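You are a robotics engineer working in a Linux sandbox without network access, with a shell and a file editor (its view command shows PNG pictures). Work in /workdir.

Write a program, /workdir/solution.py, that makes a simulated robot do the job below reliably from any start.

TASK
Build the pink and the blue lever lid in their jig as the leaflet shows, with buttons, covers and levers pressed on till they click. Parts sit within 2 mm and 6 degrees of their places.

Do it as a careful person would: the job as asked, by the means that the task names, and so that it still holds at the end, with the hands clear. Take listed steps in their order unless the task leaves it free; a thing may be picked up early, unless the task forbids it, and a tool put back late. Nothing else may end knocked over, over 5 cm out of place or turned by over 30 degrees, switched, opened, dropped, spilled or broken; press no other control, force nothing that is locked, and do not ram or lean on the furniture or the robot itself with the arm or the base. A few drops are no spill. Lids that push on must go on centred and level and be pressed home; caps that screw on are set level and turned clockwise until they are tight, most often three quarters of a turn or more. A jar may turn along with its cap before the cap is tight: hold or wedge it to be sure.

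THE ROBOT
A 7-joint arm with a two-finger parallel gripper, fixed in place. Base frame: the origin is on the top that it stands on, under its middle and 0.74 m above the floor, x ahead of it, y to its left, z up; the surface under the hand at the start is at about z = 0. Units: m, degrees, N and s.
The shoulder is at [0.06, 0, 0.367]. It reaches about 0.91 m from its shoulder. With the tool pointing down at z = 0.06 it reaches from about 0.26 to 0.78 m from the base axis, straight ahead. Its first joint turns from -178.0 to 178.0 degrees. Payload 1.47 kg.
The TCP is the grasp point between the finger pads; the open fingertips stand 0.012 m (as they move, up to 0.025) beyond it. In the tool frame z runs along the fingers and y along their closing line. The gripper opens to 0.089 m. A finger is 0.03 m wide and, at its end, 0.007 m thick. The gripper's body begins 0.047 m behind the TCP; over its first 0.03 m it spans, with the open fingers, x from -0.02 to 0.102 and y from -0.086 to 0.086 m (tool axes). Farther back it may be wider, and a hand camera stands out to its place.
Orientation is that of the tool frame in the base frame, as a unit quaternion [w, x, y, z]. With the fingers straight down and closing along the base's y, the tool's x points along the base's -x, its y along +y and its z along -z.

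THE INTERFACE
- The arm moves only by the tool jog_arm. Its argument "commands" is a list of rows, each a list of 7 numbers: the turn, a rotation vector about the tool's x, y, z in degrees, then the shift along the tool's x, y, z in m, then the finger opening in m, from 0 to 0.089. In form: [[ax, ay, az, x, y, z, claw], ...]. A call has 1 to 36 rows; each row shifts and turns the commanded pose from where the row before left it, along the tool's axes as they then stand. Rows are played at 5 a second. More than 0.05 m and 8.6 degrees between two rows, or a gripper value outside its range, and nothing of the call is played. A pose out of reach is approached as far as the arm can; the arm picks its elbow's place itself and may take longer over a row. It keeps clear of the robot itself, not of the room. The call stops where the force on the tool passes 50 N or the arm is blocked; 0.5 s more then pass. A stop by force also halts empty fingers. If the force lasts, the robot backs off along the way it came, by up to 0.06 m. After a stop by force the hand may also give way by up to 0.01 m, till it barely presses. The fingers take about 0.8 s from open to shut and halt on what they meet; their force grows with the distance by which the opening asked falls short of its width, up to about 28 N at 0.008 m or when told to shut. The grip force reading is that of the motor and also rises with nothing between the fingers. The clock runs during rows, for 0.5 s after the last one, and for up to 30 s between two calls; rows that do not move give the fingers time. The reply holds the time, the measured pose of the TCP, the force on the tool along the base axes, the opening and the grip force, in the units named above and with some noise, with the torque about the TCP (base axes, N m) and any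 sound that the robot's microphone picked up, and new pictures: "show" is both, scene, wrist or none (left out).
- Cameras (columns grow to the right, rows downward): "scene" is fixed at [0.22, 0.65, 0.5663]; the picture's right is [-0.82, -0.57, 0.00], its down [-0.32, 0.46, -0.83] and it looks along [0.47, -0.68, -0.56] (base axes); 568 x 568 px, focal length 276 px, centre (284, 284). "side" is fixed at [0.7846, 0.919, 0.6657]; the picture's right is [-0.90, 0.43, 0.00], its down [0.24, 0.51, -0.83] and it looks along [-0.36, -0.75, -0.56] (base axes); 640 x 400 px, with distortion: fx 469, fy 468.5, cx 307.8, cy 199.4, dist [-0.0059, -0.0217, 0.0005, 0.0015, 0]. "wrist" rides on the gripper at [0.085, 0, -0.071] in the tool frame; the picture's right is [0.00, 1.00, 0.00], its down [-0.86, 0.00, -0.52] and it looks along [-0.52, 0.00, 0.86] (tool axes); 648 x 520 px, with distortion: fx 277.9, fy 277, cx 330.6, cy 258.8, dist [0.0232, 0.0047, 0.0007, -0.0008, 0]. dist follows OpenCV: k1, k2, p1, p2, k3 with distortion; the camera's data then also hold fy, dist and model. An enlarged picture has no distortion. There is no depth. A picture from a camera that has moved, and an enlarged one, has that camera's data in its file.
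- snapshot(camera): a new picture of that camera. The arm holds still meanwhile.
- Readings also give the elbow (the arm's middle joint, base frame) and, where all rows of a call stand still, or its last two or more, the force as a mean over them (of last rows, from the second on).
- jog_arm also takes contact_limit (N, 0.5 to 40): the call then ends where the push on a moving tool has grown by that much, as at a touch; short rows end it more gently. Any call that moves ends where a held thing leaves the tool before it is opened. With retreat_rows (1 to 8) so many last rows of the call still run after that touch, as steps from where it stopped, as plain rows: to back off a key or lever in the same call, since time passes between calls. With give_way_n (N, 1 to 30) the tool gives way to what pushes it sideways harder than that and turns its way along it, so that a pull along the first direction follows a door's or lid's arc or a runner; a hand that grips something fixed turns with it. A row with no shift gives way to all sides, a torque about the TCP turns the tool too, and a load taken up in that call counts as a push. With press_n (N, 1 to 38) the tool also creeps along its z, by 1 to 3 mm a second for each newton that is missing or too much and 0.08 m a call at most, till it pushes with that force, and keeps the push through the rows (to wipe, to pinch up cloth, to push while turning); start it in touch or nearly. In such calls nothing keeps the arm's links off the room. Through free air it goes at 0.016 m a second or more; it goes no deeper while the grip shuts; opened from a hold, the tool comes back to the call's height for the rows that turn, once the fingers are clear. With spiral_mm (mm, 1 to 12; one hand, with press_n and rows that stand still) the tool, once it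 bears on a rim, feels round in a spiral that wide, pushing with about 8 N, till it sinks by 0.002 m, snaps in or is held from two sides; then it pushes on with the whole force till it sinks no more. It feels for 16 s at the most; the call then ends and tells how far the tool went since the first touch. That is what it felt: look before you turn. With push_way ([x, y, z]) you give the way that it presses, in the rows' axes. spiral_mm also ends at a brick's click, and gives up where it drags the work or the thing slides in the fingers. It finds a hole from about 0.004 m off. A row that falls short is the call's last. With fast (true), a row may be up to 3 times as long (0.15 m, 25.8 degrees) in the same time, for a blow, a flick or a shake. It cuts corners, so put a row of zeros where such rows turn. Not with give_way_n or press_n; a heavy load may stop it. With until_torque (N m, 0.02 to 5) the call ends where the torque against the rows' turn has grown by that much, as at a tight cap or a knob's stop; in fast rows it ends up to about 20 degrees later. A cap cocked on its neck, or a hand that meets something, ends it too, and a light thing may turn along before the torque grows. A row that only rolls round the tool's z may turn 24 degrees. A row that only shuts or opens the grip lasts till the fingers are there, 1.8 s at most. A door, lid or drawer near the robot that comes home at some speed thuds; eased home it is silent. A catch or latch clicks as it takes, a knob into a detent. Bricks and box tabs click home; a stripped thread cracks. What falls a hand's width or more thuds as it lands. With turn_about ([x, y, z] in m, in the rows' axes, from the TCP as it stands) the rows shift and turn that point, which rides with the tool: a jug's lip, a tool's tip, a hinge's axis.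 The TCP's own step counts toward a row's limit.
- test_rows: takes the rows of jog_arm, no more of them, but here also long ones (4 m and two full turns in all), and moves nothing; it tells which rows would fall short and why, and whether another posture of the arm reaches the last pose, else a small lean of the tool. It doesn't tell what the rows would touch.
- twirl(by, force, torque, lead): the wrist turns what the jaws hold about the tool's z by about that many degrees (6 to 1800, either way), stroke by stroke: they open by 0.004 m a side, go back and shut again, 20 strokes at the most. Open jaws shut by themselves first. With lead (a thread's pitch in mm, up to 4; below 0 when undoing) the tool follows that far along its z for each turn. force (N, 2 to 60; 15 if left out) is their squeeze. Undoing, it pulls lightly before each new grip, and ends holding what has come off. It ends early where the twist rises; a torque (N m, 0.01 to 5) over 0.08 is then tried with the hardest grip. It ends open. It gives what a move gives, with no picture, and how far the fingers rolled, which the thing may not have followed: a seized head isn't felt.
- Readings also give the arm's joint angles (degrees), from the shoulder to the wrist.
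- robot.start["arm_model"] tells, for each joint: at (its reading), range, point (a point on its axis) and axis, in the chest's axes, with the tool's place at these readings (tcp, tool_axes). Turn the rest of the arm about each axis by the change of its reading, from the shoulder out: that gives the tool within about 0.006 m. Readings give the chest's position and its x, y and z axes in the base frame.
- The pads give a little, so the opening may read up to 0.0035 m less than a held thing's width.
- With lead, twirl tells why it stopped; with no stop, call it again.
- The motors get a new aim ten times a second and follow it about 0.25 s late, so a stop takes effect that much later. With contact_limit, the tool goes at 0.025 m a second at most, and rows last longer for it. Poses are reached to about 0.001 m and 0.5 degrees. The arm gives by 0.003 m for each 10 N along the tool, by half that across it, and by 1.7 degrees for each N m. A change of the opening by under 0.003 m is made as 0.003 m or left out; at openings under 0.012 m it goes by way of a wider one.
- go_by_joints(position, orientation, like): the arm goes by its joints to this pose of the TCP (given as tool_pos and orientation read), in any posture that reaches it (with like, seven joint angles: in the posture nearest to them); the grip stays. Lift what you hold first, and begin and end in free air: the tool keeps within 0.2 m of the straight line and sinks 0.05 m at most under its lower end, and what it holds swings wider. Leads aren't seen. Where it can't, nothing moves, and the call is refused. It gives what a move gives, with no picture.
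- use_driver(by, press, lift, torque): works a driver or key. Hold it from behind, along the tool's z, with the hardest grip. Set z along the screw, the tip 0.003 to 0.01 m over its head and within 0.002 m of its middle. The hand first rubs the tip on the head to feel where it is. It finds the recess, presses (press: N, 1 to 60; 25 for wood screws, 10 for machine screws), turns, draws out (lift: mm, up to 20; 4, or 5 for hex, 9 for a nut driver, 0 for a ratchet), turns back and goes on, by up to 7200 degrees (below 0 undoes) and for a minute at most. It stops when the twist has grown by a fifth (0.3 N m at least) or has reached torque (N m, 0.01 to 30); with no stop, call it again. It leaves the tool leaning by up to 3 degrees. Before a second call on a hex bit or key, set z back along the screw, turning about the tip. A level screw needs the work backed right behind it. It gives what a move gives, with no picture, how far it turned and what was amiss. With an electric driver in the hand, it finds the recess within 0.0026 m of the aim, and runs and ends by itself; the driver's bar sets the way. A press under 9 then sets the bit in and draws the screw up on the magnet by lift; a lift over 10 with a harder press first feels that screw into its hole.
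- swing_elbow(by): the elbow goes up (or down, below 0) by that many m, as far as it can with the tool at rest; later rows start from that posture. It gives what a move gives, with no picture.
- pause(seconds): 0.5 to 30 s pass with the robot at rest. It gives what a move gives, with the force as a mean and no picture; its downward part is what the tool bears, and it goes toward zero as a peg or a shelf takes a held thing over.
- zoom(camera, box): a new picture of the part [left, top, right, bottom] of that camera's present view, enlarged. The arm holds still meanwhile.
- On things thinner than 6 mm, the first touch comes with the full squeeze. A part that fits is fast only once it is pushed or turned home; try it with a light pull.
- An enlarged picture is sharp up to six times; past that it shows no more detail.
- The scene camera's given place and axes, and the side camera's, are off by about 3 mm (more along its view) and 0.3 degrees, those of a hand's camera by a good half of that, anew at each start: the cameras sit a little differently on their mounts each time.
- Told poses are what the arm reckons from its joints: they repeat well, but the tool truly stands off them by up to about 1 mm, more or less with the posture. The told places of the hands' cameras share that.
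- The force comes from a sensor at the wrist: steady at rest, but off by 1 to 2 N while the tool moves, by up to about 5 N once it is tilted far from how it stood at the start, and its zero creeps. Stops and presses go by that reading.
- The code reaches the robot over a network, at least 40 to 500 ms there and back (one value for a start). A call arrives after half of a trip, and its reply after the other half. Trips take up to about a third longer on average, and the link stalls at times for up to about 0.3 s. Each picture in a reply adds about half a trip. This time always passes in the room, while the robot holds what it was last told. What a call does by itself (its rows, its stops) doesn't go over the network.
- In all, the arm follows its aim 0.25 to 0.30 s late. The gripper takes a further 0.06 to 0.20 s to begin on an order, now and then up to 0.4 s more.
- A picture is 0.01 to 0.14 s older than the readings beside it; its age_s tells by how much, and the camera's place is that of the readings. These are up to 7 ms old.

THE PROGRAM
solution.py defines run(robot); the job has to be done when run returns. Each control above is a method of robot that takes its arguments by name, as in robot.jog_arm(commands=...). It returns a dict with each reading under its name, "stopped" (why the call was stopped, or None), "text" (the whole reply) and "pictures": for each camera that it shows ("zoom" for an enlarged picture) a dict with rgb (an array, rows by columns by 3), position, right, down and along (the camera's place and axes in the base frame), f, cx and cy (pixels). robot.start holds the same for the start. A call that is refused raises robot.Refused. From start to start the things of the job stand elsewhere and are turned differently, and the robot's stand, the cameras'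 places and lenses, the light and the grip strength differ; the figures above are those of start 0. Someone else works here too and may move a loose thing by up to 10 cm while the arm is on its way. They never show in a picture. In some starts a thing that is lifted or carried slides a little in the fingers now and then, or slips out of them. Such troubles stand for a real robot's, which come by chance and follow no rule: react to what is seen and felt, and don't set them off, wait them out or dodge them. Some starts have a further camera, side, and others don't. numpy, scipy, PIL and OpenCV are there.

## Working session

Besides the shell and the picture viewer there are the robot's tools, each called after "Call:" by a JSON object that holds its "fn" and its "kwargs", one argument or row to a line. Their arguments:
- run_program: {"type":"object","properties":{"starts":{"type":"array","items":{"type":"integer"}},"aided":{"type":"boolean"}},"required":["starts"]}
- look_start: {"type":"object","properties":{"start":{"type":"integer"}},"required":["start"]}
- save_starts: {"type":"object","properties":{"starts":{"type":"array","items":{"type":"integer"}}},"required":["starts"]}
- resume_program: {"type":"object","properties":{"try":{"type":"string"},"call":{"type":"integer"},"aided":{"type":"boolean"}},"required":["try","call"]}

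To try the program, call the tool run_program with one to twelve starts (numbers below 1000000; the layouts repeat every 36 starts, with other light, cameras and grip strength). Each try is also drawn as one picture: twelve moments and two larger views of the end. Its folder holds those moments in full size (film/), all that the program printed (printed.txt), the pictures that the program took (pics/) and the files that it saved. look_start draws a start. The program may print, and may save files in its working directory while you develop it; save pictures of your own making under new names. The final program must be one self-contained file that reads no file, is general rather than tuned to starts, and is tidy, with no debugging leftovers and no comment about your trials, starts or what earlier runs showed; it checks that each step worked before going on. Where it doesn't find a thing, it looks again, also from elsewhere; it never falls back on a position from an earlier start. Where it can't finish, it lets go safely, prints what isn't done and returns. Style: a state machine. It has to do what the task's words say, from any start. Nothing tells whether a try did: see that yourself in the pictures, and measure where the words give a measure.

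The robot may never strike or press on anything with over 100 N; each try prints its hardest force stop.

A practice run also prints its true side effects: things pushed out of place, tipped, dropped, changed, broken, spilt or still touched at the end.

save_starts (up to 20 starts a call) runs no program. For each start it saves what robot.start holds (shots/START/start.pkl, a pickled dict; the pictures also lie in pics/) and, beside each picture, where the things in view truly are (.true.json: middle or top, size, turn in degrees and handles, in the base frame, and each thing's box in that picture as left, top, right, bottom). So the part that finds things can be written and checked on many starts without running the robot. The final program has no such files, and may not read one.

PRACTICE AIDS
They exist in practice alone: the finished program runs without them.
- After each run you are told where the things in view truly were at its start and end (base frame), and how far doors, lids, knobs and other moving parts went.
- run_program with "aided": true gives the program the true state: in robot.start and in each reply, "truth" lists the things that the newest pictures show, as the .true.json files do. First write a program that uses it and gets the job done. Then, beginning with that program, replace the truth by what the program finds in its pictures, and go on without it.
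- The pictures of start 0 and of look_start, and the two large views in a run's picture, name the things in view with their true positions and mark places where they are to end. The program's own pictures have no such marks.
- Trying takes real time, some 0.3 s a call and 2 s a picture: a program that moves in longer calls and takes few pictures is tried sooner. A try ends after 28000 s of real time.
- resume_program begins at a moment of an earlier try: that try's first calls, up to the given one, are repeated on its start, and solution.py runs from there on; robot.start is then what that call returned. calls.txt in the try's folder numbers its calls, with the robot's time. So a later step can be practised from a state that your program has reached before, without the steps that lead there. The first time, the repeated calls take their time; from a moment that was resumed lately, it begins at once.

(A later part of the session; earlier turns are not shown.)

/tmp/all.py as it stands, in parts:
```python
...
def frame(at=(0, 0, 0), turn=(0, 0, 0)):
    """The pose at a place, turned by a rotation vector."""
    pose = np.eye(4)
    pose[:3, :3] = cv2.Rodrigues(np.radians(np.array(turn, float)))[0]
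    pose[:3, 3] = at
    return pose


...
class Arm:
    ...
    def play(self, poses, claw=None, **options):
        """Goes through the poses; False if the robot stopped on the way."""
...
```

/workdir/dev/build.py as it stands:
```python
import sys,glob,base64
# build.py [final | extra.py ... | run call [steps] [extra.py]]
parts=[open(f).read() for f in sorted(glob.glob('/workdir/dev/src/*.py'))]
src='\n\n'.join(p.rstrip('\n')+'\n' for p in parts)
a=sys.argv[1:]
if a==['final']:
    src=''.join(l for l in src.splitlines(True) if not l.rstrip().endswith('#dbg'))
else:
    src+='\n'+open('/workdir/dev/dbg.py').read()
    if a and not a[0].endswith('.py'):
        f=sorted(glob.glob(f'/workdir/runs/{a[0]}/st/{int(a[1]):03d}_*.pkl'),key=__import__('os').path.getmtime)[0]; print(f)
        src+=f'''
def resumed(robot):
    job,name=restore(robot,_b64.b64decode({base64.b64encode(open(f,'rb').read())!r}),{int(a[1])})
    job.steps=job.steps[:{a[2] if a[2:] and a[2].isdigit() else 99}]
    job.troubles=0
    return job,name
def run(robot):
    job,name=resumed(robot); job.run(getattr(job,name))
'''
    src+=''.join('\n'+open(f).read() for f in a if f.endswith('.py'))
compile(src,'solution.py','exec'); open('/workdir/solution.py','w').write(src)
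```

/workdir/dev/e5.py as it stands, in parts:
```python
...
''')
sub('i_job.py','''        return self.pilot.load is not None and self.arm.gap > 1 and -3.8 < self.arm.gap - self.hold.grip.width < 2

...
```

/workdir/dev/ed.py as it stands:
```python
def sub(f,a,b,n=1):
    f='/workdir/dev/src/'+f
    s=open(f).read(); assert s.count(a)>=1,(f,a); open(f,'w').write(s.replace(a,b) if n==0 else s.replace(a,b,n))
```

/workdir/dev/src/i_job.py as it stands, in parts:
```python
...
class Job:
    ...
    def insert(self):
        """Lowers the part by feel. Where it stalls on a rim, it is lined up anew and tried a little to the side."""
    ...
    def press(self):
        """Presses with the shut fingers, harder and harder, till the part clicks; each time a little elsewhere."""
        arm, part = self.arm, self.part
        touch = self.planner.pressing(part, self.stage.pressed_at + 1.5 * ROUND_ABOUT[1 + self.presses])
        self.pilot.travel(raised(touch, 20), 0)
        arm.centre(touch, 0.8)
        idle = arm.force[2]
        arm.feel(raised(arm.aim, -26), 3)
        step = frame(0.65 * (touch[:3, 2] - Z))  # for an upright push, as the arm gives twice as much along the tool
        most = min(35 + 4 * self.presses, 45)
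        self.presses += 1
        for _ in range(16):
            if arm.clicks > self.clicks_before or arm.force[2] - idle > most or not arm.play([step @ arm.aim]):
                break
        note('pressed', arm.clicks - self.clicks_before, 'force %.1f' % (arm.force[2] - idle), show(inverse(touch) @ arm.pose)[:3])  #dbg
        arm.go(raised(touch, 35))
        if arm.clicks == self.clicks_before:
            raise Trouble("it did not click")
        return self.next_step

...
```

Call:
{"fn": "run_program", "kwargs": {
  "starts": [47,48,49,50,51,52,53,54,55,56,57,58]
}}

```text
start 47: the program ran to its end; ended at 685 s after 457 calls; force stops 0; side effects: none; picture: runs/040_start47/film.png
truly, at the start (base frame, m): lid valve middle [0.453, 0.0, 0.023], turned 87.0 degrees; valve seal middle [0.523, 0.467, 0.006], turned -129.0 degrees; lid stopper middle [0.482, 0.342, 0.012], turned 47.0 degrees; valve spring middle [0.509, 0.012, 0.008], turned -52.0 degrees; lid valve middle [0.306, 0.281, 0.023], turned 70.0 degrees; valve seal middle [0.345, 0.014, 0.006], turned 32.0 degrees; lid stopper middle [0.407, -0.06, 0.012], turned 113.0 degrees; valve spring middle [0.288, -0.202, 0.008], turned -113.0 degrees; valve button middle [0.535, 0.271, 0.006], turned -89.0 degrees; lid cover middle [0.582, 0.151, 0.014], turned -21.0 degrees; lid lever middle [0.487, 0.139, 0.005], turned -12.0 degrees; valve button middle [0.319, -0.035, 0.006], turned 117.0 degrees; lid cover middle [0.222, -0.065, 0.014], turned -150.0 degrees; lid lever middle [0.372, -0.003, 0.005], turned -118.0 degrees
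truly, at the end (base frame, m): lid valve middle [0.375, 0.142, 0.035], turned 110.0 degrees; valve seal middle [0.297, 0.064, 0.022], turned -160.0 degrees; lid stopper middle [0.375, 0.142, 0.032], turned 31.0 degrees; valve spring middle [0.375, 0.142, 0.041], turned -24.0 degrees; lid valve middle [0.297, 0.064, 0.035], turned 28.0 degrees; valve seal middle [0.375, 0.142, 0.022], turned 57.0 degrees; lid stopper middle [0.297, 0.065, 0.032], turned 137.0 degrees; valve spring middle [0.296, 0.064, 0.041], turned -66.0 degrees; valve button middle [0.297, 0.064, 0.056], turned -109.0 degrees; lid cover middle [0.376, 0.141, 0.052], turned -45.0 degrees; lid lever middle [0.361, 0.156, 0.063], turned -45.0 degrees; valve button middle [0.375, 0.142, 0.056], turned 149.0 degrees; lid cover middle [0.298, 0.063, 0.052], turned -45.0 degrees; lid lever middle [0.283, 0.079, 0.063], turned -46.0 degrees; leaflet middle [0.558, -0.119, 0.133], turned -135.0 degrees
cover of the pink lid: it did not click
Both lids are built.

start 48: the program ran to its end; ended at 774 s after 529 calls; force stops 0; side effects: none; picture: runs/040_start48/film.png
truly, at the start (base frame, m): lid valve middle [0.533, 0.128, 0.023], turned -149.0 degrees; valve seal middle [0.599, 0.345, 0.006], turned 2.0 degrees; lid stopper middle [0.497, 0.278, 0.012], turned -169.0 degrees; valve spring middle [0.685, 0.421, 0.008], turned 162.0 degrees; lid valve middle [0.464, 0.101, 0.023], turned 146.0 degrees; valve seal middle [0.303, 0.016, 0.006], turned -135.0 degrees; lid stopper middle [0.362, -0.047, 0.012], turned -136.0 degrees; valve spring middle [0.195, -0.007, 0.008], turned 6.0 degrees; valve button middle [0.607, 0.161, 0.006], turned 146.0 degrees; lid cover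 middle [0.366, 0.336, 0.014], turned 171.0 degrees; lid lever middle [0.747, 0.372, 0.005], turned 43.0 degrees; valve button middle [0.45, -0.008, 0.006], turned 23.0 degrees; lid cover middle [0.331, -0.117, 0.014], turned -43.0 degrees; lid lever middle [0.264, -0.248, 0.005], turned 69.0 degrees; leaflet middle [0.523, -0.142, 0.133], turned -137.0 degrees
truly, at the end (base frame, m): lid valve middle [0.332, 0.099, 0.035], turned -149.0 degrees; valve seal middle [0.332, 0.099, 0.022], turned -14.0 degrees; lid stopper middle [0.41, 0.177, 0.032], turned -174.0 degrees; valve spring middle [0.331, 0.099, 0.041], turned 139.0 degrees; lid valve middle [0.41, 0.177, 0.035], turned 156.0 degrees; valve seal middle [0.41, 0.178, 0.022], turned -112.0 degrees; lid stopper middle [0.332, 0.099, 0.032], turned -116.0 degrees; valve spring middle [0.41, 0.178, 0.041], turned 42.0 degrees; valve button middle [0.332, 0.099, 0.056], turned 146.0 degrees; lid cover middle [0.412, 0.176, 0.052], turned -45.0 degrees; lid lever middle [0.396, 0.191, 0.063], turned -45.0 degrees; valve button middle [0.41, 0.177, 0.056], turned 46.0 degrees; lid cover middle [0.333, 0.098, 0.052], turned -47.0 degrees; lid lever middle [0.318, 0.114, 0.063], turned -47.0 degrees; leaflet middle [0.523, -0.142, 0.133], turned -137.0 degrees
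lever of the blue lid: a move ended early (stopped in row 3: the held thing left the tool; the commanded pose is now the measured one)
lever of the blue lid: it did not click
Both lids are built.

start 49: the program ran to its end; ended at 767 s after 506 calls; force stops 0; side effects: none; picture: runs/040_start49/film.png
truly, at the start (base frame, m): lid valve middle [0.496, 0.485, 0.023], turned 79.0 degrees; valve seal middle [0.665, 0.521, 0.006], turned -154.0 degrees; lid stopper middle [0.434, 0.182, 0.012], turned -28.0 degrees; valve spring middle [0.592, 0.45, 0.008], turned -115.0 degrees; lid valve middle [0.249, 0.1, 0.023], turned 145.0 degrees; valve seal middle [0.177, 0.025, 0.006], turned -157.0 degrees; lid stopper middle [0.34, 0.07, 0.012], turned 32.0 degrees; valve spring middle [0.182, 0.227, 0.008], turned 66.0 degrees; valve button middle [0.483, 0.229, 0.006], turned -44.0 degrees; lid cover middle [0.568, 0.266, 0.014], turned 41.0 degrees; lid lever middle [0.717, 0.32, 0.005], turned 9.0 degrees; valve button middle [0.375, 0.127, 0.006], turned -5.0 degrees; lid cover middle [0.262, 0.001, 0.014], turned -44.0 degrees; lid lever middle [0.292, -0.085, 0.005], turned 70.0 degrees; leaflet middle [0.568, 0.053, 0.133], turned -133.0 degrees
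truly, at the end (base frame, m): lid valve middle [0.297, 0.206, 0.035], turned 69.0 degrees; valve seal middle [0.297, 0.205, 0.022], turned 132.0 degrees; lid stopper middle [0.375, 0.283, 0.032], turned -13.0 degrees; valve spring middle [0.297, 0.205, 0.041], turned -118.0 degrees; lid valve middle [0.375, 0.283, 0.035], turned 166.0 degrees; valve seal middle [0.375, 0.283, 0.022], turned 137.0 degrees; lid stopper middle [0.297, 0.206, 0.032], turned 56.0 degrees; valve spring middle [0.375, 0.283, 0.041], turned 52.0 degrees; valve button middle [0.297, 0.206, 0.056], turned -32.0 degrees; lid cover middle [0.376, 0.282, 0.052], turned -45.0 degrees; lid lever middle [0.361, 0.297, 0.063], turned -45.0 degrees; valve button middle [0.375, 0.283, 0.056], turned 18.0 degrees; lid cover middle [0.298, 0.204, 0.052], turned -45.0 degrees; lid lever middle [0.283, 0.219, 0.063], turned -45.0 degrees; leaflet middle [0.568, 0.053, 0.133], turned -133.0 degrees
Both lids are built.

start 50: the program ran to its end; ended at 780 s after 507 calls; force stops 0; side effects: none; picture: runs/040_start50/film.png
truly, at the start (base frame, m): lid valve middle [0.42, 0.258, 0.023], turned -151.0 degrees; valve seal middle [0.499, 0.453, 0.006], turned 10.0 degrees; lid stopper middle [0.185, 0.475, 0.012], turned 126.0 degrees; valve spring middle [0.354, 0.239, 0.008], turned -177.0 degrees; lid valve middle [0.398, -0.026, 0.023], turned 58.0 degrees; valve seal middle [0.423, 0.155, 0.006], turned -62.0 degrees; lid stopper middle [0.28, -0.117, 0.012], turned 167.0 degrees; valve spring middle [0.324, 0.038, 0.008], turned 141.0 degrees; valve button middle [0.307, 0.289, 0.006], turned -170.0 degrees; lid cover middle [0.41, 0.594, 0.014], turned -110.0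 degrees; lid lever middle [0.306, 0.335, 0.005], turned -166.0 degrees; valve button middle [0.326, -0.041, 0.006], turned -68.0 degrees; lid cover middle [0.375, -0.283, 0.014], turned 22.0 degrees; lid lever middle [0.474, -0.113, 0.005], turned -108.0 degrees; leaflet middle [0.575, 0.158, 0.133], turned -89.0 degrees
truly, at the end (base frame, m): lid valve middle [0.265, 0.216, 0.035], turned -139.0 degrees; valve seal middle [0.265, 0.105, 0.022], turned -9.0 degrees; lid stopper middle [0.264, 0.216, 0.032], turned 93.0 degrees; valve spring middle [0.264, 0.216, 0.041], turned -173.0 degrees; lid valve middle [0.266, 0.105, 0.035], turned 89.0 degrees; valve seal middle [0.265, 0.215, 0.022], turned -40.0 degrees; lid stopper middle [0.265, 0.106, 0.032], turned -134.0 degrees; valve spring middle [0.266, 0.106, 0.041], turned 115.0 degrees; valve button middle [0.265, 0.216, 0.056], turned -171.0 degrees; lid cover middle [0.266, 0.216, 0.052], turned 0.0 degrees; lid lever middle [0.245, 0.216, 0.063], turned 0.0 degrees; valve button middle [0.266, 0.105, 0.056], turned -6.0 degrees; lid cover middle [0.267, 0.106, 0.052], turned 0.0 degrees; lid lever middle [0.246, 0.105, 0.063], turned 0.0 degrees; leaflet middle [0.575, 0.158, 0.133], turned -89.0 degrees
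lever of the pink lid: a move ended early (the held thing left the tool; the commanded pose is now the measured one)
Both lids are built.

start 51: the program ran to its end; ended at 721 s after 450 calls; force stops 0; side effects: none; picture: runs/040_start51/film.png
truly, at the start (base frame, m): lid valve middle [0.44, -0.017, 0.023], turned -31.0 degrees; valve seal middle [0.635, 0.253, 0.006], turned -75.0 degrees; lid stopper middle [0.567, 0.061, 0.012], turned 26.0 degrees; valve spring middle [0.374, -0.04, 0.008], turned 123.0 degrees; lid valve middle [0.513, 0.009, 0.023], turned -148.0 degrees; valve seal middle [0.477, -0.068, 0.006], turned -111.0 degrees; lid stopper middle [0.408, -0.105, 0.012], turned 152.0 degrees; valve spring middle [0.294, -0.105, 0.008], turned 36.0 degrees; valve button middle [0.723, 0.134, 0.006], turned -24.0 degrees; lid cover middle [0.406, 0.299, 0.014], turned 175.0 degrees; lid lever middle [0.67, 0.124, 0.005], turned -33.0 degrees; valve button middle [0.303, -0.065, 0.006], turned -69.0 degrees; lid cover middle [0.34, -0.19, 0.014], turned -36.0 degrees; lid lever middle [0.236, -0.305, 0.005], turned 83.0 degrees; leaflet middle [0.593, -0.155, 0.133], turned -135.0 degrees
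truly, at the end (base frame, m): lid valve middle [0.41, 0.107, 0.035], turned -6.0 degrees; valve seal middle [0.332, 0.029, 0.022], turned -94.0 degrees; lid stopper middle [0.41, 0.107, 0.032], turned 31.0 degrees; valve spring middle [0.41, 0.106, 0.041], turned 156.0 degrees; lid valve middle [0.332, 0.029, 0.035], turned -150.0 degrees; valve seal middle [0.41, 0.107, 0.022], turned -83.0 degrees; lid stopper middle [0.333, 0.029, 0.032], turned 176.0 degrees; valve spring middle [0.332, 0.029, 0.041], turned 72.0 degrees; valve button middle [0.332, 0.029, 0.056], turned -31.0 degrees; lid cover middle [0.412, 0.105, 0.052], turned -44.0 degrees; lid lever middle [0.396, 0.12, 0.063], turned -44.0 degrees; valve button middle [0.41, 0.107, 0.056], turned -33.0 degrees; lid cover middle [0.334, 0.028, 0.052], turned -44.0 degrees; lid lever middle [0.319, 0.043, 0.063], turned -44.0 degrees; leaflet middle [0.593, -0.155, 0.133], turned -135.0 degrees
Both lids are built.

start 52: the program ran to its end; ended at 720 s after 477 calls; force stops 0; side effects: none; picture: runs/040_start52/film.png
truly, at the start (base frame, m): lid valve middle [0.727, 0.295, 0.023], turned 170.0 degrees; valve seal middle [0.618, 0.462, 0.006], turned 53.0 degrees; lid stopper middle [0.484, 0.23, 0.012], turned 111.0 degrees; valve spring middle [0.557, 0.334, 0.008], turned -150.0 degrees; lid valve middle [0.358, 0.078, 0.023], turned -73.0 degrees; valve seal middle [0.203, -0.229, 0.006], turned -94.0 degrees; lid stopper middle [0.454, 0.087, 0.012], turned 100.0 degrees; valve spring middle [0.278, 0.026, 0.008], turned 87.0 degrees; valve button middle [0.559, 0.25, 0.006], turned -31.0 degrees; lid cover middle [0.453, 0.429, 0.014], turned 124.0 degrees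; lid lever middle [0.582, 0.441, 0.005], turned -14.0 degrees; valve button middle [0.27, -0.128, 0.006], turned 22.0 degrees; lid cover middle [0.313, -0.047, 0.014], turned 149.0 degrees; lid lever middle [0.229, 0.114, 0.012], turned -110.0 degrees; leaflet middle [0.558, -0.049, 0.133], turned -135.0 degrees
truly, at the end (base frame, m): lid valve middle [0.297, 0.135, 0.035], turned 175.0 degrees; valve seal middle [0.374, 0.213, 0.022], turned 44.0 degrees; lid stopper middle [0.375, 0.213, 0.032], turned 115.0 degrees; valve spring middle [0.297, 0.135, 0.041], turned -151.0 degrees; lid valve middle [0.375, 0.213, 0.035], turned -62.0 degrees; valve seal middle [0.297, 0.135, 0.022], turned -8.0 degrees; lid stopper middle [0.297, 0.135, 0.032], turned 114.0 degrees; valve spring middle [0.375, 0.213, 0.041], turned 111.0 degrees; valve button middle [0.297, 0.135, 0.056], turned -28.0 degrees; lid cover middle [0.376, 0.211, 0.052], turned -48.0 degrees; lid lever middle [0.362, 0.227, 0.063], turned -48.0 degrees; valve button middle [0.375, 0.213, 0.056], turned 86.0 degrees; lid cover middle [0.298, 0.134, 0.052], turned -46.0 degrees; lid lever middle [0.283, 0.149, 0.063], turned -46.0 degrees; leaflet middle [0.558, -0.049, 0.133], turned -135.0 degrees
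button of the pink lid: the fingers did not close on it
button of the pink lid: it is no longer where it was
lever of the blue lid: the hand cannot get at it
Both lids are built.

start 53: the program ran to its end; ended at 713 s after 499 calls; force stops 0; side effects: none; picture: runs/040_start53/film.png
truly, at the start (base frame, m): lid valve middle [0.482, -0.105, 0.023], turned -10.0 degrees; valve seal middle [0.708, 0.31, 0.006], turned -27.0 degrees; lid stopper middle [0.503, 0.14, 0.012], turned 99.0 degrees; valve spring middle [0.577, 0.189, 0.008], turned 33.0 degrees; lid valve middle [0.132, -0.381, 0.023], turned -47.0 degrees; valve seal middle [0.406, -0.191, 0.006], turned -34.0 degrees; lid stopper middle [0.553, 0.013, 0.012], turned 57.0 degrees; valve button middle [0.647, 0.165, 0.006], turned 46.0 degrees; lid cover middle [0.778, 0.075, 0.014], turned -106.0 degrees; lid lever middle [0.582, 0.106, 0.005], turned 150.0 degrees; valve button middle [0.358, -0.147, 0.006], turned 24.0 degrees; lid cover middle [0.274, -0.2, 0.014], turned -55.0 degrees; lid lever middle [0.318, -0.356, 0.005], turned -40.0 degrees; leaflet middle [0.593, -0.225, 0.133], turned -135.0 degrees
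truly, at the end (base frame, m): lid valve middle [0.411, 0.036, 0.035], turned 0.0 degrees; valve seal middle [0.333, -0.042, 0.022], turned -53.0 degrees; lid stopper middle [0.411, 0.036, 0.032], turned 84.0 degrees; valve spring middle [0.41, 0.036, 0.041], turned 16.0 degrees; lid valve middle [0.333, -0.042, 0.035], turned 24.0 degrees; valve seal middle [0.411, 0.035, 0.022], turned -3.0 degrees; lid stopper middle [0.333, -0.042, 0.032], turned 42.0 degrees; valve button middle [0.333, -0.042, 0.056], turned 17.0 degrees; lid cover middle [0.412, 0.034, 0.052], turned -46.0 degrees; lid lever middle [0.397, 0.05, 0.063], turned -46.0 degrees; valve button middle [0.411, 0.036, 0.056], turned 54.0 degrees; lid cover middle [0.335, -0.044, 0.052], turned -46.0 degrees; lid lever middle [0.32, -0.028, 0.063], turned -46.0 degrees; leaflet middle [0.593, -0.225, 0.133], turned -135.0 degrees
spring of the blue lid: a move ended early (the held thing left the tool; the commanded pose is now the measured one)
Both lids are built.

start 54: the program ran to its end; ended at 647 s after 464 calls; force stops 0; side effects: none; picture: runs/040_start54/film.png
truly, at the start (base frame, m): lid valve middle [0.476, 0.336, 0.023], turned 17.0 degrees; valve seal middle [0.658, 0.326, 0.006], turned -25.0 degrees; lid stopper middle [0.587, 0.096, 0.012], turned -145.0 degrees; valve spring middle [0.575, 0.208, 0.008], turned -110.0 degrees; lid valve middle [0.447, 0.241, 0.023], turned -128.0 degrees; valve seal middle [0.547, -0.029, 0.006], turned -33.0 degrees; lid stopper middle [0.472, -0.069, 0.012], turned 47.0 degrees; valve spring middle [0.446, -0.164, 0.008], turned 129.0 degrees; valve button middle [0.675, 0.246, 0.006], turned 47.0 degrees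; lid cover middle [0.686, 0.146, 0.014], turned 108.0 degrees; lid lever middle [0.622, 0.015, 0.005], turned -104.0 degrees; valve button middle [0.405, -0.125, 0.006], turned -115.0 degrees; lid cover middle [0.327, -0.139, 0.014], turned -44.0 degrees; lid lever middle [0.399, -0.054, 0.005], turned -107.0 degrees; leaflet middle [0.682, -0.119, 0.133], turned -134.0 degrees
truly, at the end (base frame, m): lid valve middle [0.438, 0.064, 0.035], turned -2.0 degrees; valve seal middle [0.438, 0.064, 0.022], turned -33.0 degrees; lid stopper middle [0.516, 0.142, 0.032], turned -138.0 degrees; valve spring middle [0.516, 0.142, 0.041], turned -107.0 degrees; lid valve middle [0.516, 0.142, 0.035], turned -144.0 degrees; valve seal middle [0.516, 0.142, 0.022], turned -9.0 degrees; lid stopper middle [0.439, 0.064, 0.032], turned 63.0 degrees; valve spring middle [0.439, 0.064, 0.041], turned 166.0 degrees; valve button middle [0.438, 0.064, 0.056], turned 32.0 degrees; lid cover middle [0.518, 0.141, 0.052], turned -46.0 degrees; lid lever middle [0.503, 0.156, 0.063], turned -46.0 degrees; valve button middle [0.516, 0.142, 0.056], turned -79.0 degrees; lid cover middle [0.44, 0.063, 0.052], turned -44.0 degrees; lid lever middle [0.425, 0.078, 0.063], turned -44.0 degrees; leaflet middle [0.682, -0.119, 0.133], turned -134.0 degrees
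cover of the pink lid: the fingers did not close on it
cover of the pink lid: it is no longer where it was
Both lids are built.

start 55: the program ran to its end; ended at 608 s after 434 calls; force stops 0; side effects: none; picture: runs/040_start55/film.png
truly, at the start (base frame, m): lid valve middle [0.549, 0.387, 0.023], turned -91.0 degrees; valve seal middle [0.355, 0.251, 0.006], turned -92.0 degrees; lid stopper middle [0.504, 0.04, 0.012], turned 149.0 degrees; valve spring middle [0.664, 0.34, 0.008], turned -20.0 degrees; lid valve middle [0.289, 0.148, 0.023], turned -31.0 degrees; valve seal middle [0.283, -0.069, 0.006], turned 37.0 degrees; lid stopper middle [0.558, 0.225, 0.012], turned 164.0 degrees; valve spring middle [0.364, -0.057, 0.008], turned -130.0 degrees; valve button middle [0.518, 0.322, 0.006], turned 159.0 degrees; lid cover middle [0.601, 0.117, 0.014], turned -141.0 degrees; lid lever middle [0.629, 0.299, 0.005], turned 92.0 degrees; valve button middle [0.269, -0.352, 0.006], turned 94.0 degrees; lid cover middle [0.471, -0.053, 0.014], turned -34.0 degrees; lid lever middle [0.286, -0.162, 0.005], turned -180.0 degrees
truly, at the end (base frame, m): lid valve middle [0.332, 0.029, 0.035], turned -126.0 degrees; valve seal middle [0.332, 0.029, 0.022], turned -126.0 degrees; lid stopper middle [0.409, 0.107, 0.032], turned 156.0 degrees; valve spring middle [0.332, 0.029, 0.041], turned -37.0 degrees; lid valve middle [0.41, 0.106, 0.035], turned -46.0 degrees; valve seal middle [0.409, 0.106, 0.022], turned 71.0 degrees; lid stopper middle [0.332, 0.029, 0.032], turned 150.0 degrees; valve spring middle [0.409, 0.107, 0.041], turned -106.0 degrees; valve button middle [0.41, 0.106, 0.056], turned 142.0 degrees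; lid cover middle [0.411, 0.105, 0.052], turned -46.0 degrees; lid lever middle [0.396, 0.121, 0.063], turned -46.0 degrees; valve button middle [0.332, 0.029, 0.056], turned 158.0 degrees; lid cover middle [0.334, 0.028, 0.052], turned -45.0 degrees; lid lever middle [0.318, 0.043, 0.063], turned -44.0 degrees; leaflet middle [0.593, -0.155, 0.133], turned -135.0 degrees
Both lids are built.

start 56: the program ran to its end; ended at 865 s after 470 calls; force stops 0; side effects: none; picture: runs/040_start56/film.png
truly, at the start (base frame, m): lid valve middle [0.749, 0.262, 0.023], turned -123.0 degrees; valve seal middle [0.455, 0.161, 0.006], turned -52.0 degrees; lid stopper middle [0.198, 0.183, 0.012], turned 169.0 degrees; valve spring middle [0.373, 0.322, 0.008], turned 35.0 degrees; lid valve middle [0.273, -0.148, 0.023], turned -75.0 degrees; valve seal middle [0.138, -0.169, 0.006], turned 28.0 degrees; lid stopper middle [0.372, -0.03, 0.012], turned -57.0 degrees; valve spring middle [0.257, -0.091, 0.008], turned 113.0 degrees; valve button middle [0.534, 0.089, 0.006], turned 165.0 degrees; lid cover middle [0.504, 0.386, 0.014], turned 13.0 degrees; lid lever middle [0.671, 0.132, 0.005], turned -168.0 degrees; valve button middle [0.295, -0.274, 0.006], turned -118.0 degrees; lid cover middle [0.134, -0.344, 0.014], turned -2.0 degrees; lid lever middle [0.19, -0.266, 0.006], turned 142.0 degrees; leaflet middle [0.519, -0.142, 0.133], turned -133.0 degrees
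truly, at the end (base frame, m): lid valve middle [0.262, 0.028, 0.035], turned -77.0 degrees; valve seal middle [0.34, 0.107, 0.022], turned -54.0 degrees; lid stopper middle [0.339, 0.107, 0.032], turned 135.0 degrees; valve spring middle [0.262, 0.028, 0.041], turned 2.0 degrees; lid valve middle [0.34, 0.107, 0.035], turned -26.0 degrees; valve seal middle [0.262, 0.028, 0.022], turned 103.0 degrees; lid stopper middle [0.262, 0.028, 0.032], turned -32.0 degrees; valve spring middle [0.339, 0.106, 0.041], turned 156.0 degrees; valve button middle [0.34, 0.107, 0.056], turned -178.0 degrees; lid cover middle [0.341, 0.106, 0.052], turned -45.0 degrees; lid lever middle [0.325, 0.121, 0.063], turned -45.0 degrees; valve button middle [0.262, 0.028, 0.056], turned -39.0 degrees; lid cover middle [0.264, 0.027, 0.052], turned -45.0 degrees; lid lever middle [0.249, 0.042, 0.063], turned -45.0 degrees; leaflet middle [0.519, -0.142, 0.133], turned -133.0 degrees
Both lids are built.

start 57: the program ran to its end; ended at 724 s after 488 calls; force stops 0; side effects: none; picture: runs/040_start57/film.png
truly, at the start (base frame, m): lid valve middle [0.673, 0.221, 0.023], turned -179.0 degrees; valve seal middle [0.487, 0.244, 0.006], turned 24.0 degrees; lid stopper middle [0.353, 0.212, 0.012], turned 71.0 degrees; valve spring middle [0.629, 0.023, 0.008], turned -28.0 degrees; lid valve middle [0.104, -0.372, 0.023], turned -117.0 degrees; valve seal middle [0.233, -0.368, 0.006], turned -96.0 degrees; lid stopper middle [0.245, -0.251, 0.012], turned -56.0 degrees; valve button middle [0.546, 0.124, 0.006], turned 7.0 degrees; lid cover middle [0.549, 0.022, 0.014], turned 42.0 degrees; lid lever middle [0.496, 0.095, 0.005], turned 33.0 degrees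; valve button middle [0.165, -0.425, 0.006], turned 28.0 degrees; lid cover middle [0.337, -0.12, 0.014], turned -10.0 degrees; lid lever middle [0.251, -0.143, 0.005], turned -51.0 degrees
truly, at the end (base frame, m): lid valve middle [0.262, -0.043, 0.035], turned -169.0 degrees; valve seal middle [0.339, 0.036, 0.022], turned -2.0 degrees; lid stopper middle [0.34, 0.036, 0.032], turned 45.0 degrees; valve spring middle [0.339, 0.036, 0.041], turned -21.0 degrees; lid valve middle [0.34, 0.036, 0.035], turned -24.0 degrees; valve seal middle [0.261, -0.043, 0.022], turned -36.0 degrees; lid stopper middle [0.261, -0.042, 0.032], turned -17.0 degrees; valve button middle [0.34, 0.036, 0.056], turned 1.0 degrees; lid cover middle [0.341, 0.035, 0.052], turned -45.0 degrees; lid lever middle [0.326, 0.05, 0.063], turned -44.0 degrees; valve button middle [0.262, -0.043, 0.056], turned -171.0 degrees; lid cover middle [0.263, -0.044, 0.052], turned -45.0 degrees; lid lever middle [0.247, -0.029, 0.063], turned -44.0 degrees; leaflet middle [0.522, -0.225, 0.133], turned -135.0 degrees
valve of the blue lid: it is no longer where it was
Both lids are built.

start 58: the program ran to its end; ended at 712 s after 485 calls; force stops 0; side effects: none; picture: runs/040_start58/film.png
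truly, at the start (base frame, m): lid valve middle [0.844, 0.113, 0.023], turned -45.0 degrees; valve seal middle [0.514, 0.427, 0.006], turned 21.0 degrees; lid stopper middle [0.593, 0.114, 0.012], turned -89.0 degrees; valve spring middle [0.564, -0.003, 0.008], turned -132.0 degrees; lid valve middle [0.375, -0.238, 0.023], turned 153.0 degrees; valve seal middle [0.231, -0.017, 0.006], turned -17.0 degrees; lid stopper middle [0.53, 0.042, 0.012], turned -33.0 degrees; valve spring middle [0.344, -0.018, 0.008], turned -21.0 degrees; valve button middle [0.483, 0.308, 0.006], turned 95.0 degrees; lid cover middle [0.738, 0.437, 0.014], turned 138.0 degrees; lid lever middle [0.658, 0.312, 0.005], turned -156.0 degrees; valve button middle [0.197, -0.101, 0.006], turned -6.0 degrees; lid cover middle [0.462, -0.037, 0.014], turned -6.0 degrees; lid lever middle [0.331, 0.055, 0.005], turned -45.0 degrees; leaflet middle [0.664, -0.084, 0.133], turned -135.0 degrees
truly, at the end (base frame, m): lid valve middle [0.403, 0.1, 0.035], turned -73.0 degrees; valve seal middle [0.403, 0.1, 0.022], turned -2.0 degrees; lid stopper middle [0.481, 0.177, 0.032], turned -74.0 degrees; lid valve middle [0.481, 0.177, 0.035], turned -142.0 degrees; valve seal middle [0.481, 0.177, 0.022], turned 18.0 degrees; lid stopper middle [0.403, 0.1, 0.032], turned -20.0 degrees; valve spring middle [0.481, 0.177, 0.041], turned 12.0 degrees; valve button middle [0.481, 0.177, 0.056], turned 79.0 degrees; lid cover middle [0.483, 0.176, 0.052], turned -45.0 degrees; lid lever middle [0.467, 0.191, 0.063], turned -45.0 degrees; valve button middle [0.403, 0.1, 0.056], turned 36.0 degrees; lid cover middle [0.405, 0.098, 0.052], turned -44.0 degrees; lid lever middle [0.389, 0.113,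 0.063], turned -44.0 degrees; leaflet middle [0.664, -0.084, 0.133], turned -135.0 degrees
Both lids are built.
```

```bash
cd /workdir/dev; cp -r src src_040; for s in 47 48; do n=$(grep -n 'pressed 0' /workdir/runs/040_start$s/log.txt | head -1 | cut -d: -f1); echo == $s; sed -n "$((n-24)),$((n+16))p" /workdir/runs/040_start$s/log.txt | sed -e 's/  */ /g' -e 's/J \[[^]]*\]//' | cut -c1-100; done; ls /workdir/shots | tr '\n' ' '
```

```text
== 47
 t496.5 [ 24.3 346.1 71.7 0. -0.1 70.6]  F [-0.6 -0.6 1.2] g59.7 stopped in row 8: the force on the 
insert 0 height 40.5 off [-0.1 0.3 2. 0.1 -0. -0.1]
STATE release cover pink 630 s call 316
 t498.1 [ 24.3 346. 71.5 0. -0.1 70.6]  F [-0.3 -0.4 0.5] g66.7 
 t499.3 [ 24.4 345.7 121.1 0.1 -0.3 70.6]  F [-0.5 -0.7 0.2] g66.7 
 t500.5 [ 24.4 345.8 121.1 0. -0.1 70.6]  F [-0.4 -0.7 0.3] g66.7 
 view 53
seated [-0.2 -0.3 1.2 -1.4 0.3 0.3] 0.58 586
STATE press cover pink 636 s call 320
 t502.6 [ 24.4 345.8 121. 0. -0.1 70.6]  F [-0.4 -0.6 0.2] g0.0 
 t504.5 [ 24.3 345.8 122.3 -0. -0.2 20.9]  F [-0.2 -0.6 0.2] g0.0 
 t505.5 [ 24.2 344.8 110. -0. -0.1 20.9]  F [ 0.1 -0.6 0.2] g0.0 
 t507.8 [ 24.3 345.7 92.2 -0.1 -0.1 21. ]  F [-0.5 -0.9 1.3] g0.0 stopped in row 8: the force on the
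 t508.8 [ 24.3 345.7 92. -0. -0.1 20.9]  F [-0.7 -1. 2.8] g0.0 
 t509.8 [ 24.2 345.8 91.9 -0. -0.1 20.9]  F [-1.4 -1.5 5.4] g0.0 
 t510.8 [ 24.2 346.2 91.6 -0.1 0.1 21.1]  F [-3. -2.2 11. ] g0.0 
 t511.8 [ 24.2 346.4 91.5 0. 0.1 21.1]  F [-4.2 -2.6 14. ] g0.0 
 t512.8 [ 24.2 346.3 91.5 -0.2 0.1 21. ]  F [-4.4 -3.9 16.7] g0.0 
 t513.8 [ 24.2 346.4 91.4 -0.1 0.2 21. ]  F [-5.8 -3.4 19.8] g0.0 
 t514.8 [ 24.2 346.5 91.3 -0.2 0.2 21. ]  F [-6.1 -4.8 22.3] g0.0 
 t515.8 [ 24.2 346.5 91.3 -0.2 0.4 21. ]  F [-7.6 -5.7 27.8] g0.0 
 t516.8 [ 24.2 346.5 91.2 -0.2 0.4 21. ]  F [-8.6 -6.1 30.4] g0.0 
 t517.7 [ 24.2 346.5 91.2 -0.2 0.4 21. ]  F [-9.5 -6.4 33.3] g0.0 
 t518.7 [ 24.2 346.6 91.1 -0.2 0.5 21. ]  F [-10.4 -6.8 36.2] g0.0 
pressed 0 force 36.0 [ 0.9 0.6 -1.6]
 t519.9 [ 24.3 344.9 124.3 -0. -0.2 21. ]  F [-0.4 -0.5 0.4] g0.0 
TROUBLE it did not click
STATE recover cover pink 685 s call 336
 t521.1 [ 24.3 345.2 124.3 -0. -0.2 21. ]  F [-0.3 -0.4 0.3] g0.0 
STATE press cover pink 685 s call 337
 t522.1 [ 24. 346.3 109.2 0. -0. 21.2]  F [-0.6 -0.5 0.2] g0.0 
 t524.5 [ 24. 347.1 91.2 0. -0. 21.3]  F [-0.4 -0.6 0.8] g0.0 stopped in row 8: the force on the too
 t525.5 [ 24. 347.2 91.1 0. -0. 21.3]  F [-1. -0.7 3.3] g0.0 
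 t526.5 [ 24. 347.5 91. -0. -0.1 21.3]  F [-1.4 -0.7 7.8] g0.0 
 t527.5 [ 23.9 347.4 91.1 0. -0. 21.3]  F [-2.6 -1.2 10.8] g0.0 
 t528.5 [ 23.9 347.4 91. 0. -0. 21.3]  F [-3.8 -1.5 13.7] g0.0 
 t529.5 [ 24. 347.5 91. 0. -0. 21.3]  F [-4.8 -1.8 16.6] g0.0 
 t530.5 [ 23.9 347.7 90.8 0. 0.1 21.3]  F [-5.3 -2.5 18.8] g0.0 
 t531.4 [ 23.9 347. 89.9 0. -0. 21.3]  F [-7.1 -2.7 22. ] g0.0 snap 
pressed 1 force 21.8 [ 0.7 0.4 -0.4]
 t532.6 [ 24. 346.1 124.6 -0. -0.1 21.3]  F [ 0.1 -0.5 0.6] g0.0 
== 48
 t735.5 [ 29.4 273.7 91.2 -2.1 -0.6 105.7]  F [-0.6 -1. 0.9] g18.0 
 t736.9 [ 29.4 273.8 90.7 -2.1 -0.6 105.7]  F [-0.5 -1. 1.4] g18.0 stopped in row 3: the force on th
insert 0 height 61.8 off [-0.3 -0.3 0.6 -0.1 0.4 -0. ]
STATE release lever blue 905 s call 495
 t738.2 [ 29.6 273.5 90.6 -2.7 -0.8 105.5]  F [-0.7 -1. 0.9] g24.8 
 t739.3 [ 29.6 273.2 140.8 -2.7 -0.8 105.4]  F [-0.8 -0.8 0.5] g24.8 
 t740.5 [ 29.6 273.5 140.6 -2.7 -0.8 105.5]  F [-0.7 -0.9 0.7] g24.8 
 view 75
seated [-1.1 -0.4 -0.5 0. -5.5 -0.3] 0.63 223
STATE press lever blue 909 s call 499
 t742.2 [ 29.6 273.6 140.5 -2.3 -0.6 105.5]  F [-0.7 -0.9 0.6] g0.0 
 t744.6 [ 19.2 293. 140.6 -0.2 0.1 25.1]  F [-0.6 -0.8 0.8] g0.0 
 t745.5 [ 19.2 291.8 109.3 -0.1 0.3 25.2]  F [-0.7 -1.1 0.6] g0.0 
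 t747.9 [ 19.3 293.3 90.9 -0.1 0.1 25.2]  F [-0.9 -0.9 1.6] g0.0 stopped in row 8: the force on the 
 t748.8 [ 19.2 292.9 90.8 -0.1 0.1 25.3]  F [-0.4 -0.3 3.1] g0.0 
 t749.7 [ 19.2 293.3 90.6 -0.1 0.1 25.3]  F [-2.7 -1. 9.5] g0.0 
 t750.6 [ 19.2 293.4 90.5 -0.2 -0. 25.3]  F [-3. -0.2 11.8] g0.0 
 t751.6 [ 19.2 293.5 90.4 -0.2 -0. 25.4]  F [-3.8 -0.5 14.8] g0.0 
 t752.5 [ 19.1 293.6 90.4 -0.2 -0. 25.4]  F [-5. -0.6 18.1] g0.0 
 t753.4 [ 19.2 293.9 90.3 -0.2 0.1 25.4]  F [-5.8 -1.1 20.8] g0.0 
 t754.4 [ 19.2 294. 90.2 -0.3 0.1 25.4]  F [-5.5 -2.9 23.8] g0.0 
 t755.3 [ 19.2 294.1 90.1 -0.3 0.1 25.3]  F [-7.7 -4.1 30. ] g0.0 
 t756.3 [ 19.2 294.1 90.1 -0.3 0.1 25.3]  F [-8.8 -4.5 33.1] g0.0 
 t757.3 [ 19.2 294.2 90.1 -0.3 0.1 25.3]  F [-9.6 -4.9 36.2] g0.0 
pressed 0 force 35.6 [ 1.5 0.8 -1.1]
 t758.4 [ 19.3 291.8 124. 0. 0. 25.3]  F [-0.6 -1. 0.6] g0.0 
TROUBLE it did not click
STATE recover lever blue 941 s call 514
 t759.7 [ 19.3 292.1 123.8 -0. 0.1 25.2]  F [-0.8 -0.9 0.5] g0.0 
STATE press lever blue 941 s call 515
 t760.6 [ 18.8 293.5 109. -0. 0.1 25.7]  F [-0.7 -0.8 0.6] g0.0 
 t762.9 [ 18.8 293.9 91.1 -0. 0.1 25.7]  F [-1.1 -1.1 1.5] g0.0 stopped in row 8: the force on the t
 t763.8 [ 18.8 294.1 91. -0. 0.1 25.6]  F [-1.1 -1.2 3.7] g0.0 
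 t764.7 [ 18.8 294.2 90.9 -0.1 -0. 25.6]  F [-1.4 -2. 8.1] g0.0 
 t765.6 [ 18.8 294.2 90.8 -0.2 -0.1 25.7]  F [-2.1 -2.4 11.5] g0.0 
 t766.6 [ 18.8 294.3 90.7 -0.2 -0.1 25.7]  F [-3. -3. 14.5] g0.0 
 t767.6 [ 18.8 294.4 90.6 -0.2 -0.1 25.7]  F [-3.8 -3.2 17.4] g0.0 
 t768.6 [ 18.8 294.3 90.7 -0.2 -0. 25.7]  F [-5.2 -3.3 20.2] g0.0 
 t769.5 [ 18.8 294.4 90.6 -0.2 -0. 25.6]  F [-5.9 -3.5 23.2] g0.0 
 t770.4 [ 18.9 294.3 90.1 -0. 0.1 25.6]  F [-8.6 -2.5 27.4] g0.0 snap 
pressed 1 force 26.8 [ 0.9 0.4 -1.1]
0 1 10 11 12 13 14 15 16 17 2 3 4 5 6 7 8 9 
```

```bash
cd /workdir/dev; cat > /tmp/e.py <<'E'
import sys; sys.path.insert(0,'/workdir/dev')
from ed import sub
sub('i_job.py','''        idle = arm.force[2]
''','''        idle = arm.force
''')
sub('i_job.py','''        step = frame(0.65 * (touch[:3, 2] - Z))  # for an upright push, as the arm gives twice as much along the tool
''','')
sub('i_job.py','''        for _ in range(16):
            if arm.clicks > self.clicks_before or arm.force[2] - idle > most or not arm.play([step @ arm.aim]):
                break
''','''        for _ in range(18):
            push = arm.force - idle
            step = frame((0.12 * push[0], 0.12 * push[1], -1.3))  # giving way to the side keeps the push straight
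            if arm.clicks > self.clicks_before or push[2] > most or not arm.play([step @ arm.aim]):
                break
''')
sub('i_job.py',"(arm.force[2] - idle), show","(arm.force[2] - idle[2]), show")
E
python3 /tmp/e.py; python3 build.py 040_start47 320 1
```

```text
/workdir/runs/040_start47/st/320_press.pkl
```

Call:
{"fn": "resume_program", "kwargs": {
  "try": "040_start47",
  "call": 320
}}

```text
start 47: the program ran to its end; ended at 537 s after 30 calls; force stops 0; side effects: none; picture: runs/041_start47/film.png
truly, at the start (base frame, m): lid valve middle [0.453, 0.0, 0.023], turned 87.0 degrees; valve seal middle [0.523, 0.467, 0.006], turned -129.0 degrees; lid stopper middle [0.482, 0.342, 0.012], turned 47.0 degrees; valve spring middle [0.509, 0.012, 0.008], turned -52.0 degrees; lid valve middle [0.306, 0.281, 0.023], turned 70.0 degrees; valve seal middle [0.345, 0.014, 0.006], turned 32.0 degrees; lid stopper middle [0.407, -0.06, 0.012], turned 113.0 degrees; valve spring middle [0.288, -0.202, 0.008], turned -113.0 degrees; valve button middle [0.535, 0.271, 0.006], turned -89.0 degrees; lid cover middle [0.582, 0.151, 0.014], turned -21.0 degrees; lid lever middle [0.487, 0.139, 0.005], turned -12.0 degrees; valve button middle [0.319, -0.035, 0.006], turned 117.0 degrees; lid cover middle [0.222, -0.065, 0.014], turned -150.0 degrees; lid lever middle [0.372, -0.003, 0.005], turned -118.0 degrees
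truly, at the end (base frame, m): lid valve middle [0.374, 0.141, 0.035], turned 111.0 degrees; valve seal middle [0.297, 0.064, 0.022], turned -156.0 degrees; lid stopper middle [0.374, 0.141, 0.032], turned 31.0 degrees; valve spring middle [0.374, 0.141, 0.041], turned -21.0 degrees; lid valve middle [0.297, 0.064, 0.035], turned 33.0 degrees; valve seal middle [0.374, 0.141, 0.022], turned 58.0 degrees; lid stopper middle [0.298, 0.064, 0.032], turned 138.0 degrees; valve spring middle [0.298, 0.064, 0.041], turned -66.0 degrees; valve button middle [0.297, 0.064, 0.056], turned -104.0 degrees; lid cover middle [0.376, 0.14, 0.052], turned -45.0 degrees; lid lever middle [0.487, 0.139, 0.005], turned -12.0 degrees; valve button middle [0.374, 0.141, 0.056], turned 151.0 degrees; lid cover middle [0.222, -0.065, 0.014], turned -150.0 degrees; lid lever middle [0.372, -0.003, 0.005], turned -118.0 degrees; leaflet middle [0.558, -0.119, 0.133], turned -135.0 degrees
cover of the pink lid: it did not click
Both lids are built.
```

```bash
cd /workdir/dev; sed -e 's/  */ /g' -e 's/J \[[^]]*\]//' /workdir/runs/041*/log.txt | cut -c1-100 | head -24; python3 build.py 040_start48 499 1
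```

```text
STATE press cover pink 377 s call 320
 t503.9 [ 24.3 345.7 121.2 0. -0.1 70.6]  F [-0.4 -0.7 0.3] g0.0 
 t505.9 [ 24.3 345.6 122.1 -0. -0.1 20.7]  F [-0.3 -0.6 0.3] g0.0 
 t506.9 [ 24.3 345.2 110.1 -0. -0.1 20.8]  F [-0.1 -0.7 0.4] g0.0 
 t509.2 [ 24.3 345.6 92.2 -0. -0.1 20.7]  F [-0.8 -0.7 1.6] g0.0 stopped in row 8: the force on the 
 t510.2 [ 24.3 345.6 92. -0. -0.1 20.7]  F [-1.1 -1.1 3.3] g0.0 
 t511.2 [ 24.3 345.7 91.9 -0.1 0. 20.8]  F [-1.5 -1.3 5.8] g0.0 
 t512.2 [ 24.3 345.7 91.8 -0.1 0. 20.8]  F [-1.9 -2. 10.4] g0.0 
 t513.2 [ 24.2 345.9 91.8 -0.1 0. 20.8]  F [-2.9 -1.7 13.1] g0.0 
 t514.1 [ 24.2 345.9 91.7 -0.1 0. 20.8]  F [-3.1 -2.7 15.8] g0.0 
 t515.1 [ 24.2 345.9 91.6 -0.2 0. 20.8]  F [-3.8 -3.3 18.4] g0.0 
 t516.1 [ 24.2 345.9 91.6 -0.2 -0.1 20.9]  F [-3.7 -2.6 20.5] g0.0 
 t517.1 [ 24.2 346. 91.5 -0.2 -0.1 21. ]  F [-5.2 -3.3 25.8] g0.0 
 t518.0 [ 24.2 345.9 91.4 -0.1 -0.1 21. ]  F [-5.4 -2.7 27.7] g0.0 
 t519.0 [ 24.2 345.7 91.4 -0.2 -0.3 20.9]  F [-4.3 -2.9 29.2] g0.0 
 t520.0 [ 24.2 345.7 91.3 -0.2 -0.3 20.9]  F [-4.7 -3.2 31.9] g0.0 
 t521.0 [ 24.2 345.7 91.3 -0.1 -0.3 21. ]  F [-5.3 -2.9 36.6] g0.0 
pressed 0 force 36.2 [ 0. 0.3 -1.8]
 t522.2 [ 24.2 344.8 124.6 -0. -0.2 20.9]  F [-0.1 -0.5 0.2] g0.0 
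TROUBLE it did not click
STATE recover cover pink 434 s call 337
 t523.4 [ 24.2 345. 124.6 -0. -0.1 20.9]  F [ 0.1 -0.4 0.2] g0.0 
STATE press cover pink 435 s call 338
 t524.4 [ 24. 346.5 109.9 -0. -0.1 21.2]  F [-0.5 -0.3 0.6] g0.0 
/workdir/runs/040_start48/st/499_press.pkl
```

Call:
{"fn": "resume_program", "kwargs": {
  "try": "040_start48",
  "call": 499
}}

```text
start 48: the program ran to its end; ended at 777 s after 31 calls; force stops 0; side effects: none; picture: runs/042_start48/film.png
truly, at the start (base frame, m): lid valve middle [0.533, 0.128, 0.023], turned -149.0 degrees; valve seal middle [0.599, 0.345, 0.006], turned 2.0 degrees; lid stopper middle [0.497, 0.278, 0.012], turned -169.0 degrees; valve spring middle [0.685, 0.421, 0.008], turned 162.0 degrees; lid valve middle [0.464, 0.101, 0.023], turned 146.0 degrees; valve seal middle [0.303, 0.016, 0.006], turned -135.0 degrees; lid stopper middle [0.362, -0.047, 0.012], turned -136.0 degrees; valve spring middle [0.195, -0.007, 0.008], turned 6.0 degrees; valve button middle [0.607, 0.161, 0.006], turned 146.0 degrees; lid cover middle [0.366, 0.336, 0.014], turned 171.0 degrees; lid lever middle [0.747, 0.372, 0.005], turned 43.0 degrees; valve button middle [0.45, -0.008, 0.006], turned 23.0 degrees; lid cover middle [0.331, -0.117, 0.014], turned -43.0 degrees; lid lever middle [0.264, -0.248, 0.005], turned 69.0 degrees; leaflet middle [0.523, -0.142, 0.133], turned -137.0 degrees
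truly, at the end (base frame, m): lid valve middle [0.332, 0.099, 0.035], turned -148.0 degrees; valve seal middle [0.332, 0.099, 0.022], turned -13.0 degrees; lid stopper middle [0.41, 0.177, 0.032], turned -174.0 degrees; valve spring middle [0.331, 0.099, 0.041], turned 140.0 degrees; lid valve middle [0.41, 0.177, 0.035], turned 156.0 degrees; valve seal middle [0.41, 0.178, 0.022], turned -112.0 degrees; lid stopper middle [0.331, 0.099, 0.032], turned -115.0 degrees; valve spring middle [0.41, 0.178, 0.041], turned 42.0 degrees; valve button middle [0.332, 0.099, 0.056], turned 147.0 degrees; lid cover middle [0.412, 0.176, 0.052], turned -45.0 degrees; lid lever middle [0.396, 0.191, 0.063], turned -45.0 degrees; valve button middle [0.41, 0.177, 0.056], turned 46.0 degrees; lid cover middle [0.333, 0.098, 0.052], turned -46.0 degrees; lid lever middle [0.318, 0.113, 0.063], turned -46.0 degrees; leaflet middle [0.523, -0.142, 0.133], turned -137.0 degrees
lever of the blue lid: it did not click
Both lids are built.
```

```bash
cd /workdir/dev; sed -e 's/  */ /g' -e 's/J \[[^]]*\]//' /workdir/runs/042*/log.txt | cut -c1-100 | head -24; ls /workdir/runs/040_start54/pics | head; ls /workdir/runs/040_start54/
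```

```text
STATE press lever blue 624 s call 499
 t744.4 [ 29.6 273.6 140.7 -2.2 -0.5 105.5]  F [-0.7 -0.9 0.6] g0.0 
 t746.8 [ 19.1 292.1 140.4 0. -0.1 25.4]  F [-0.7 -0.9 0.6] g0.0 
 t747.8 [ 19.1 291.7 109.2 0.1 0. 25.5]  F [-1. -1.2 0.8] g0.0 
 t748.7 [ 19.2 292.6 109.1 0. -0.1 25.5]  F [-0.8 -1.1 0.7] g0.0 
 t751.1 [ 19.3 293.7 91.2 0. -0.1 25.4]  F [-0.6 -0.8 1.5] g0.0 stopped in row 8: the force on the t
 t752.0 [ 19.3 293.7 91.1 0. -0.1 25.4]  F [-0.7 -1.1 3.4] g0.0 
 t752.9 [ 19.3 293.8 90.8 0. -0.2 25.4]  F [-2.1 -0.5 8.8] g0.0 
 t753.8 [ 19.3 293.8 90.8 0. -0.2 25.3]  F [-2. -2.2 11.6] g0.0 
 t754.8 [ 19.2 294. 90.5 0. -0.2 25.5]  F [-3.8 -0.9 14.8] g0.0 
 t755.7 [ 19.2 294.1 90.5 -0.1 -0.2 25.4]  F [-3.9 -2.9 17.6] g0.0 
 t756.6 [ 19.2 294.1 90.4 -0.1 -0.3 25.5]  F [-3.9 -1.8 19.5] g0.0 
 t757.5 [ 19.2 294.1 90.3 -0.1 -0.3 25.5]  F [-4.8 -1.9 22.5] g0.0 
 t758.5 [ 19.2 294.1 90.2 -0.1 -0.3 25.4]  F [-5.1 -4.3 28.6] g0.0 
 t759.4 [ 19.2 294.1 90.1 -0.2 -0.5 25.4]  F [-5.2 -3.3 30.5] g0.0 
 t760.4 [ 19.2 294.1 90.1 -0.2 -0.5 25.5]  F [-5.2 -2. 32.6] g0.0 
 t761.3 [ 19.2 294.1 90.1 -0.2 -0.5 25.5]  F [-5.9 -2.3 35.8] g0.0 
pressed 0 force 35.1 [ 1.5 0.6 -1.1]
 t762.6 [ 19.2 291.8 124. 0. -0.1 25.5]  F [-1.1 -0.9 0.4] g0.0 
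TROUBLE it did not click
STATE recover lever blue 670 s call 516
 t763.8 [ 19.2 292. 123.8 0. -0.1 25.5]  F [-0.8 -1. 0.5] g0.0 
STATE press lever blue 670 s call 517
 t764.7 [ 19. 293.4 109. 0. -0.1 25.7]  F [-0.7 -0.8 0.6] g0.0 
000_scene.json
000_scene.png
000_side.json
000_side.png
000_wrist.json
000_wrist.png
006_zoom.json
006_zoom.png
010_zoom.json
010_zoom.png
calls.txt
film
film.png
log.txt
pics
printed.txt
solution.py
st
v001.pkl
v001.png
v002.pkl
v002.png
v003.pkl
v003.png
v004.pkl
v004.png
v005.pkl
v005.png
v006.pkl
v006.png
v007.pkl
v007.png
v008.pkl
v008.png
v009.pkl
v009.png
v010.pkl
v010.png
v011.pkl
v011.png
v012.pkl
v012.png
v013.pkl
v013.png
v014.pkl
v014.png
v015.pkl
v015.png
v016.pkl
v016.png
v017.pkl
v017.png
v018.pkl
v018.png
v019.pkl
v019.png
v020.pkl
v020.png
v021.pkl
v021.png
v022.pkl
v022.png
v023.pkl
v023.png
v024.pkl
v024.png
v025.pkl
v025.png
v026.pkl
v026.png
v027.pkl
v027.png
v028.pkl
v028.png
v029.pkl
v029.png
v030.pkl
v030.png
v031.pkl
v031.png
v032.pkl
v032.png
v033.pkl
v033.png
v034.pkl
v034.png
v035.pkl
v035.png
v036.pkl
v036.png
v037.pkl
v037.png
v038.pkl
v038.png
v039.pkl
v039.png
v040.pkl
v040.png
v041.pkl
v041.png
v042.pkl
v042.png
v043.pkl
v043.png
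v044.pkl
v044.png
v045.pkl
v045.png
v046.pkl
v046.png
v047.pkl
v047.png
v048.pkl
v048.png
v049.pkl
v049.png
v050.pkl
v050.png
v051.pkl
v051.png
v052.pkl
v052.png
v053.pkl
v053.png
v054.pkl
v054.png
v055.pkl
v055.png
v056.pkl
v056.png
v057.pkl
v057.png
v058.pkl
v058.png
v059.pkl
v059.png
v060.pkl
v060.png
v061.pkl
v061.png
v062.pkl
v062.png
v063.pkl
v063.png
v064.pkl
v064.png
v065.pkl
v065.png
v066.pkl
v066.png
v067.pkl
v067.png
v068.pkl
v068.png
```

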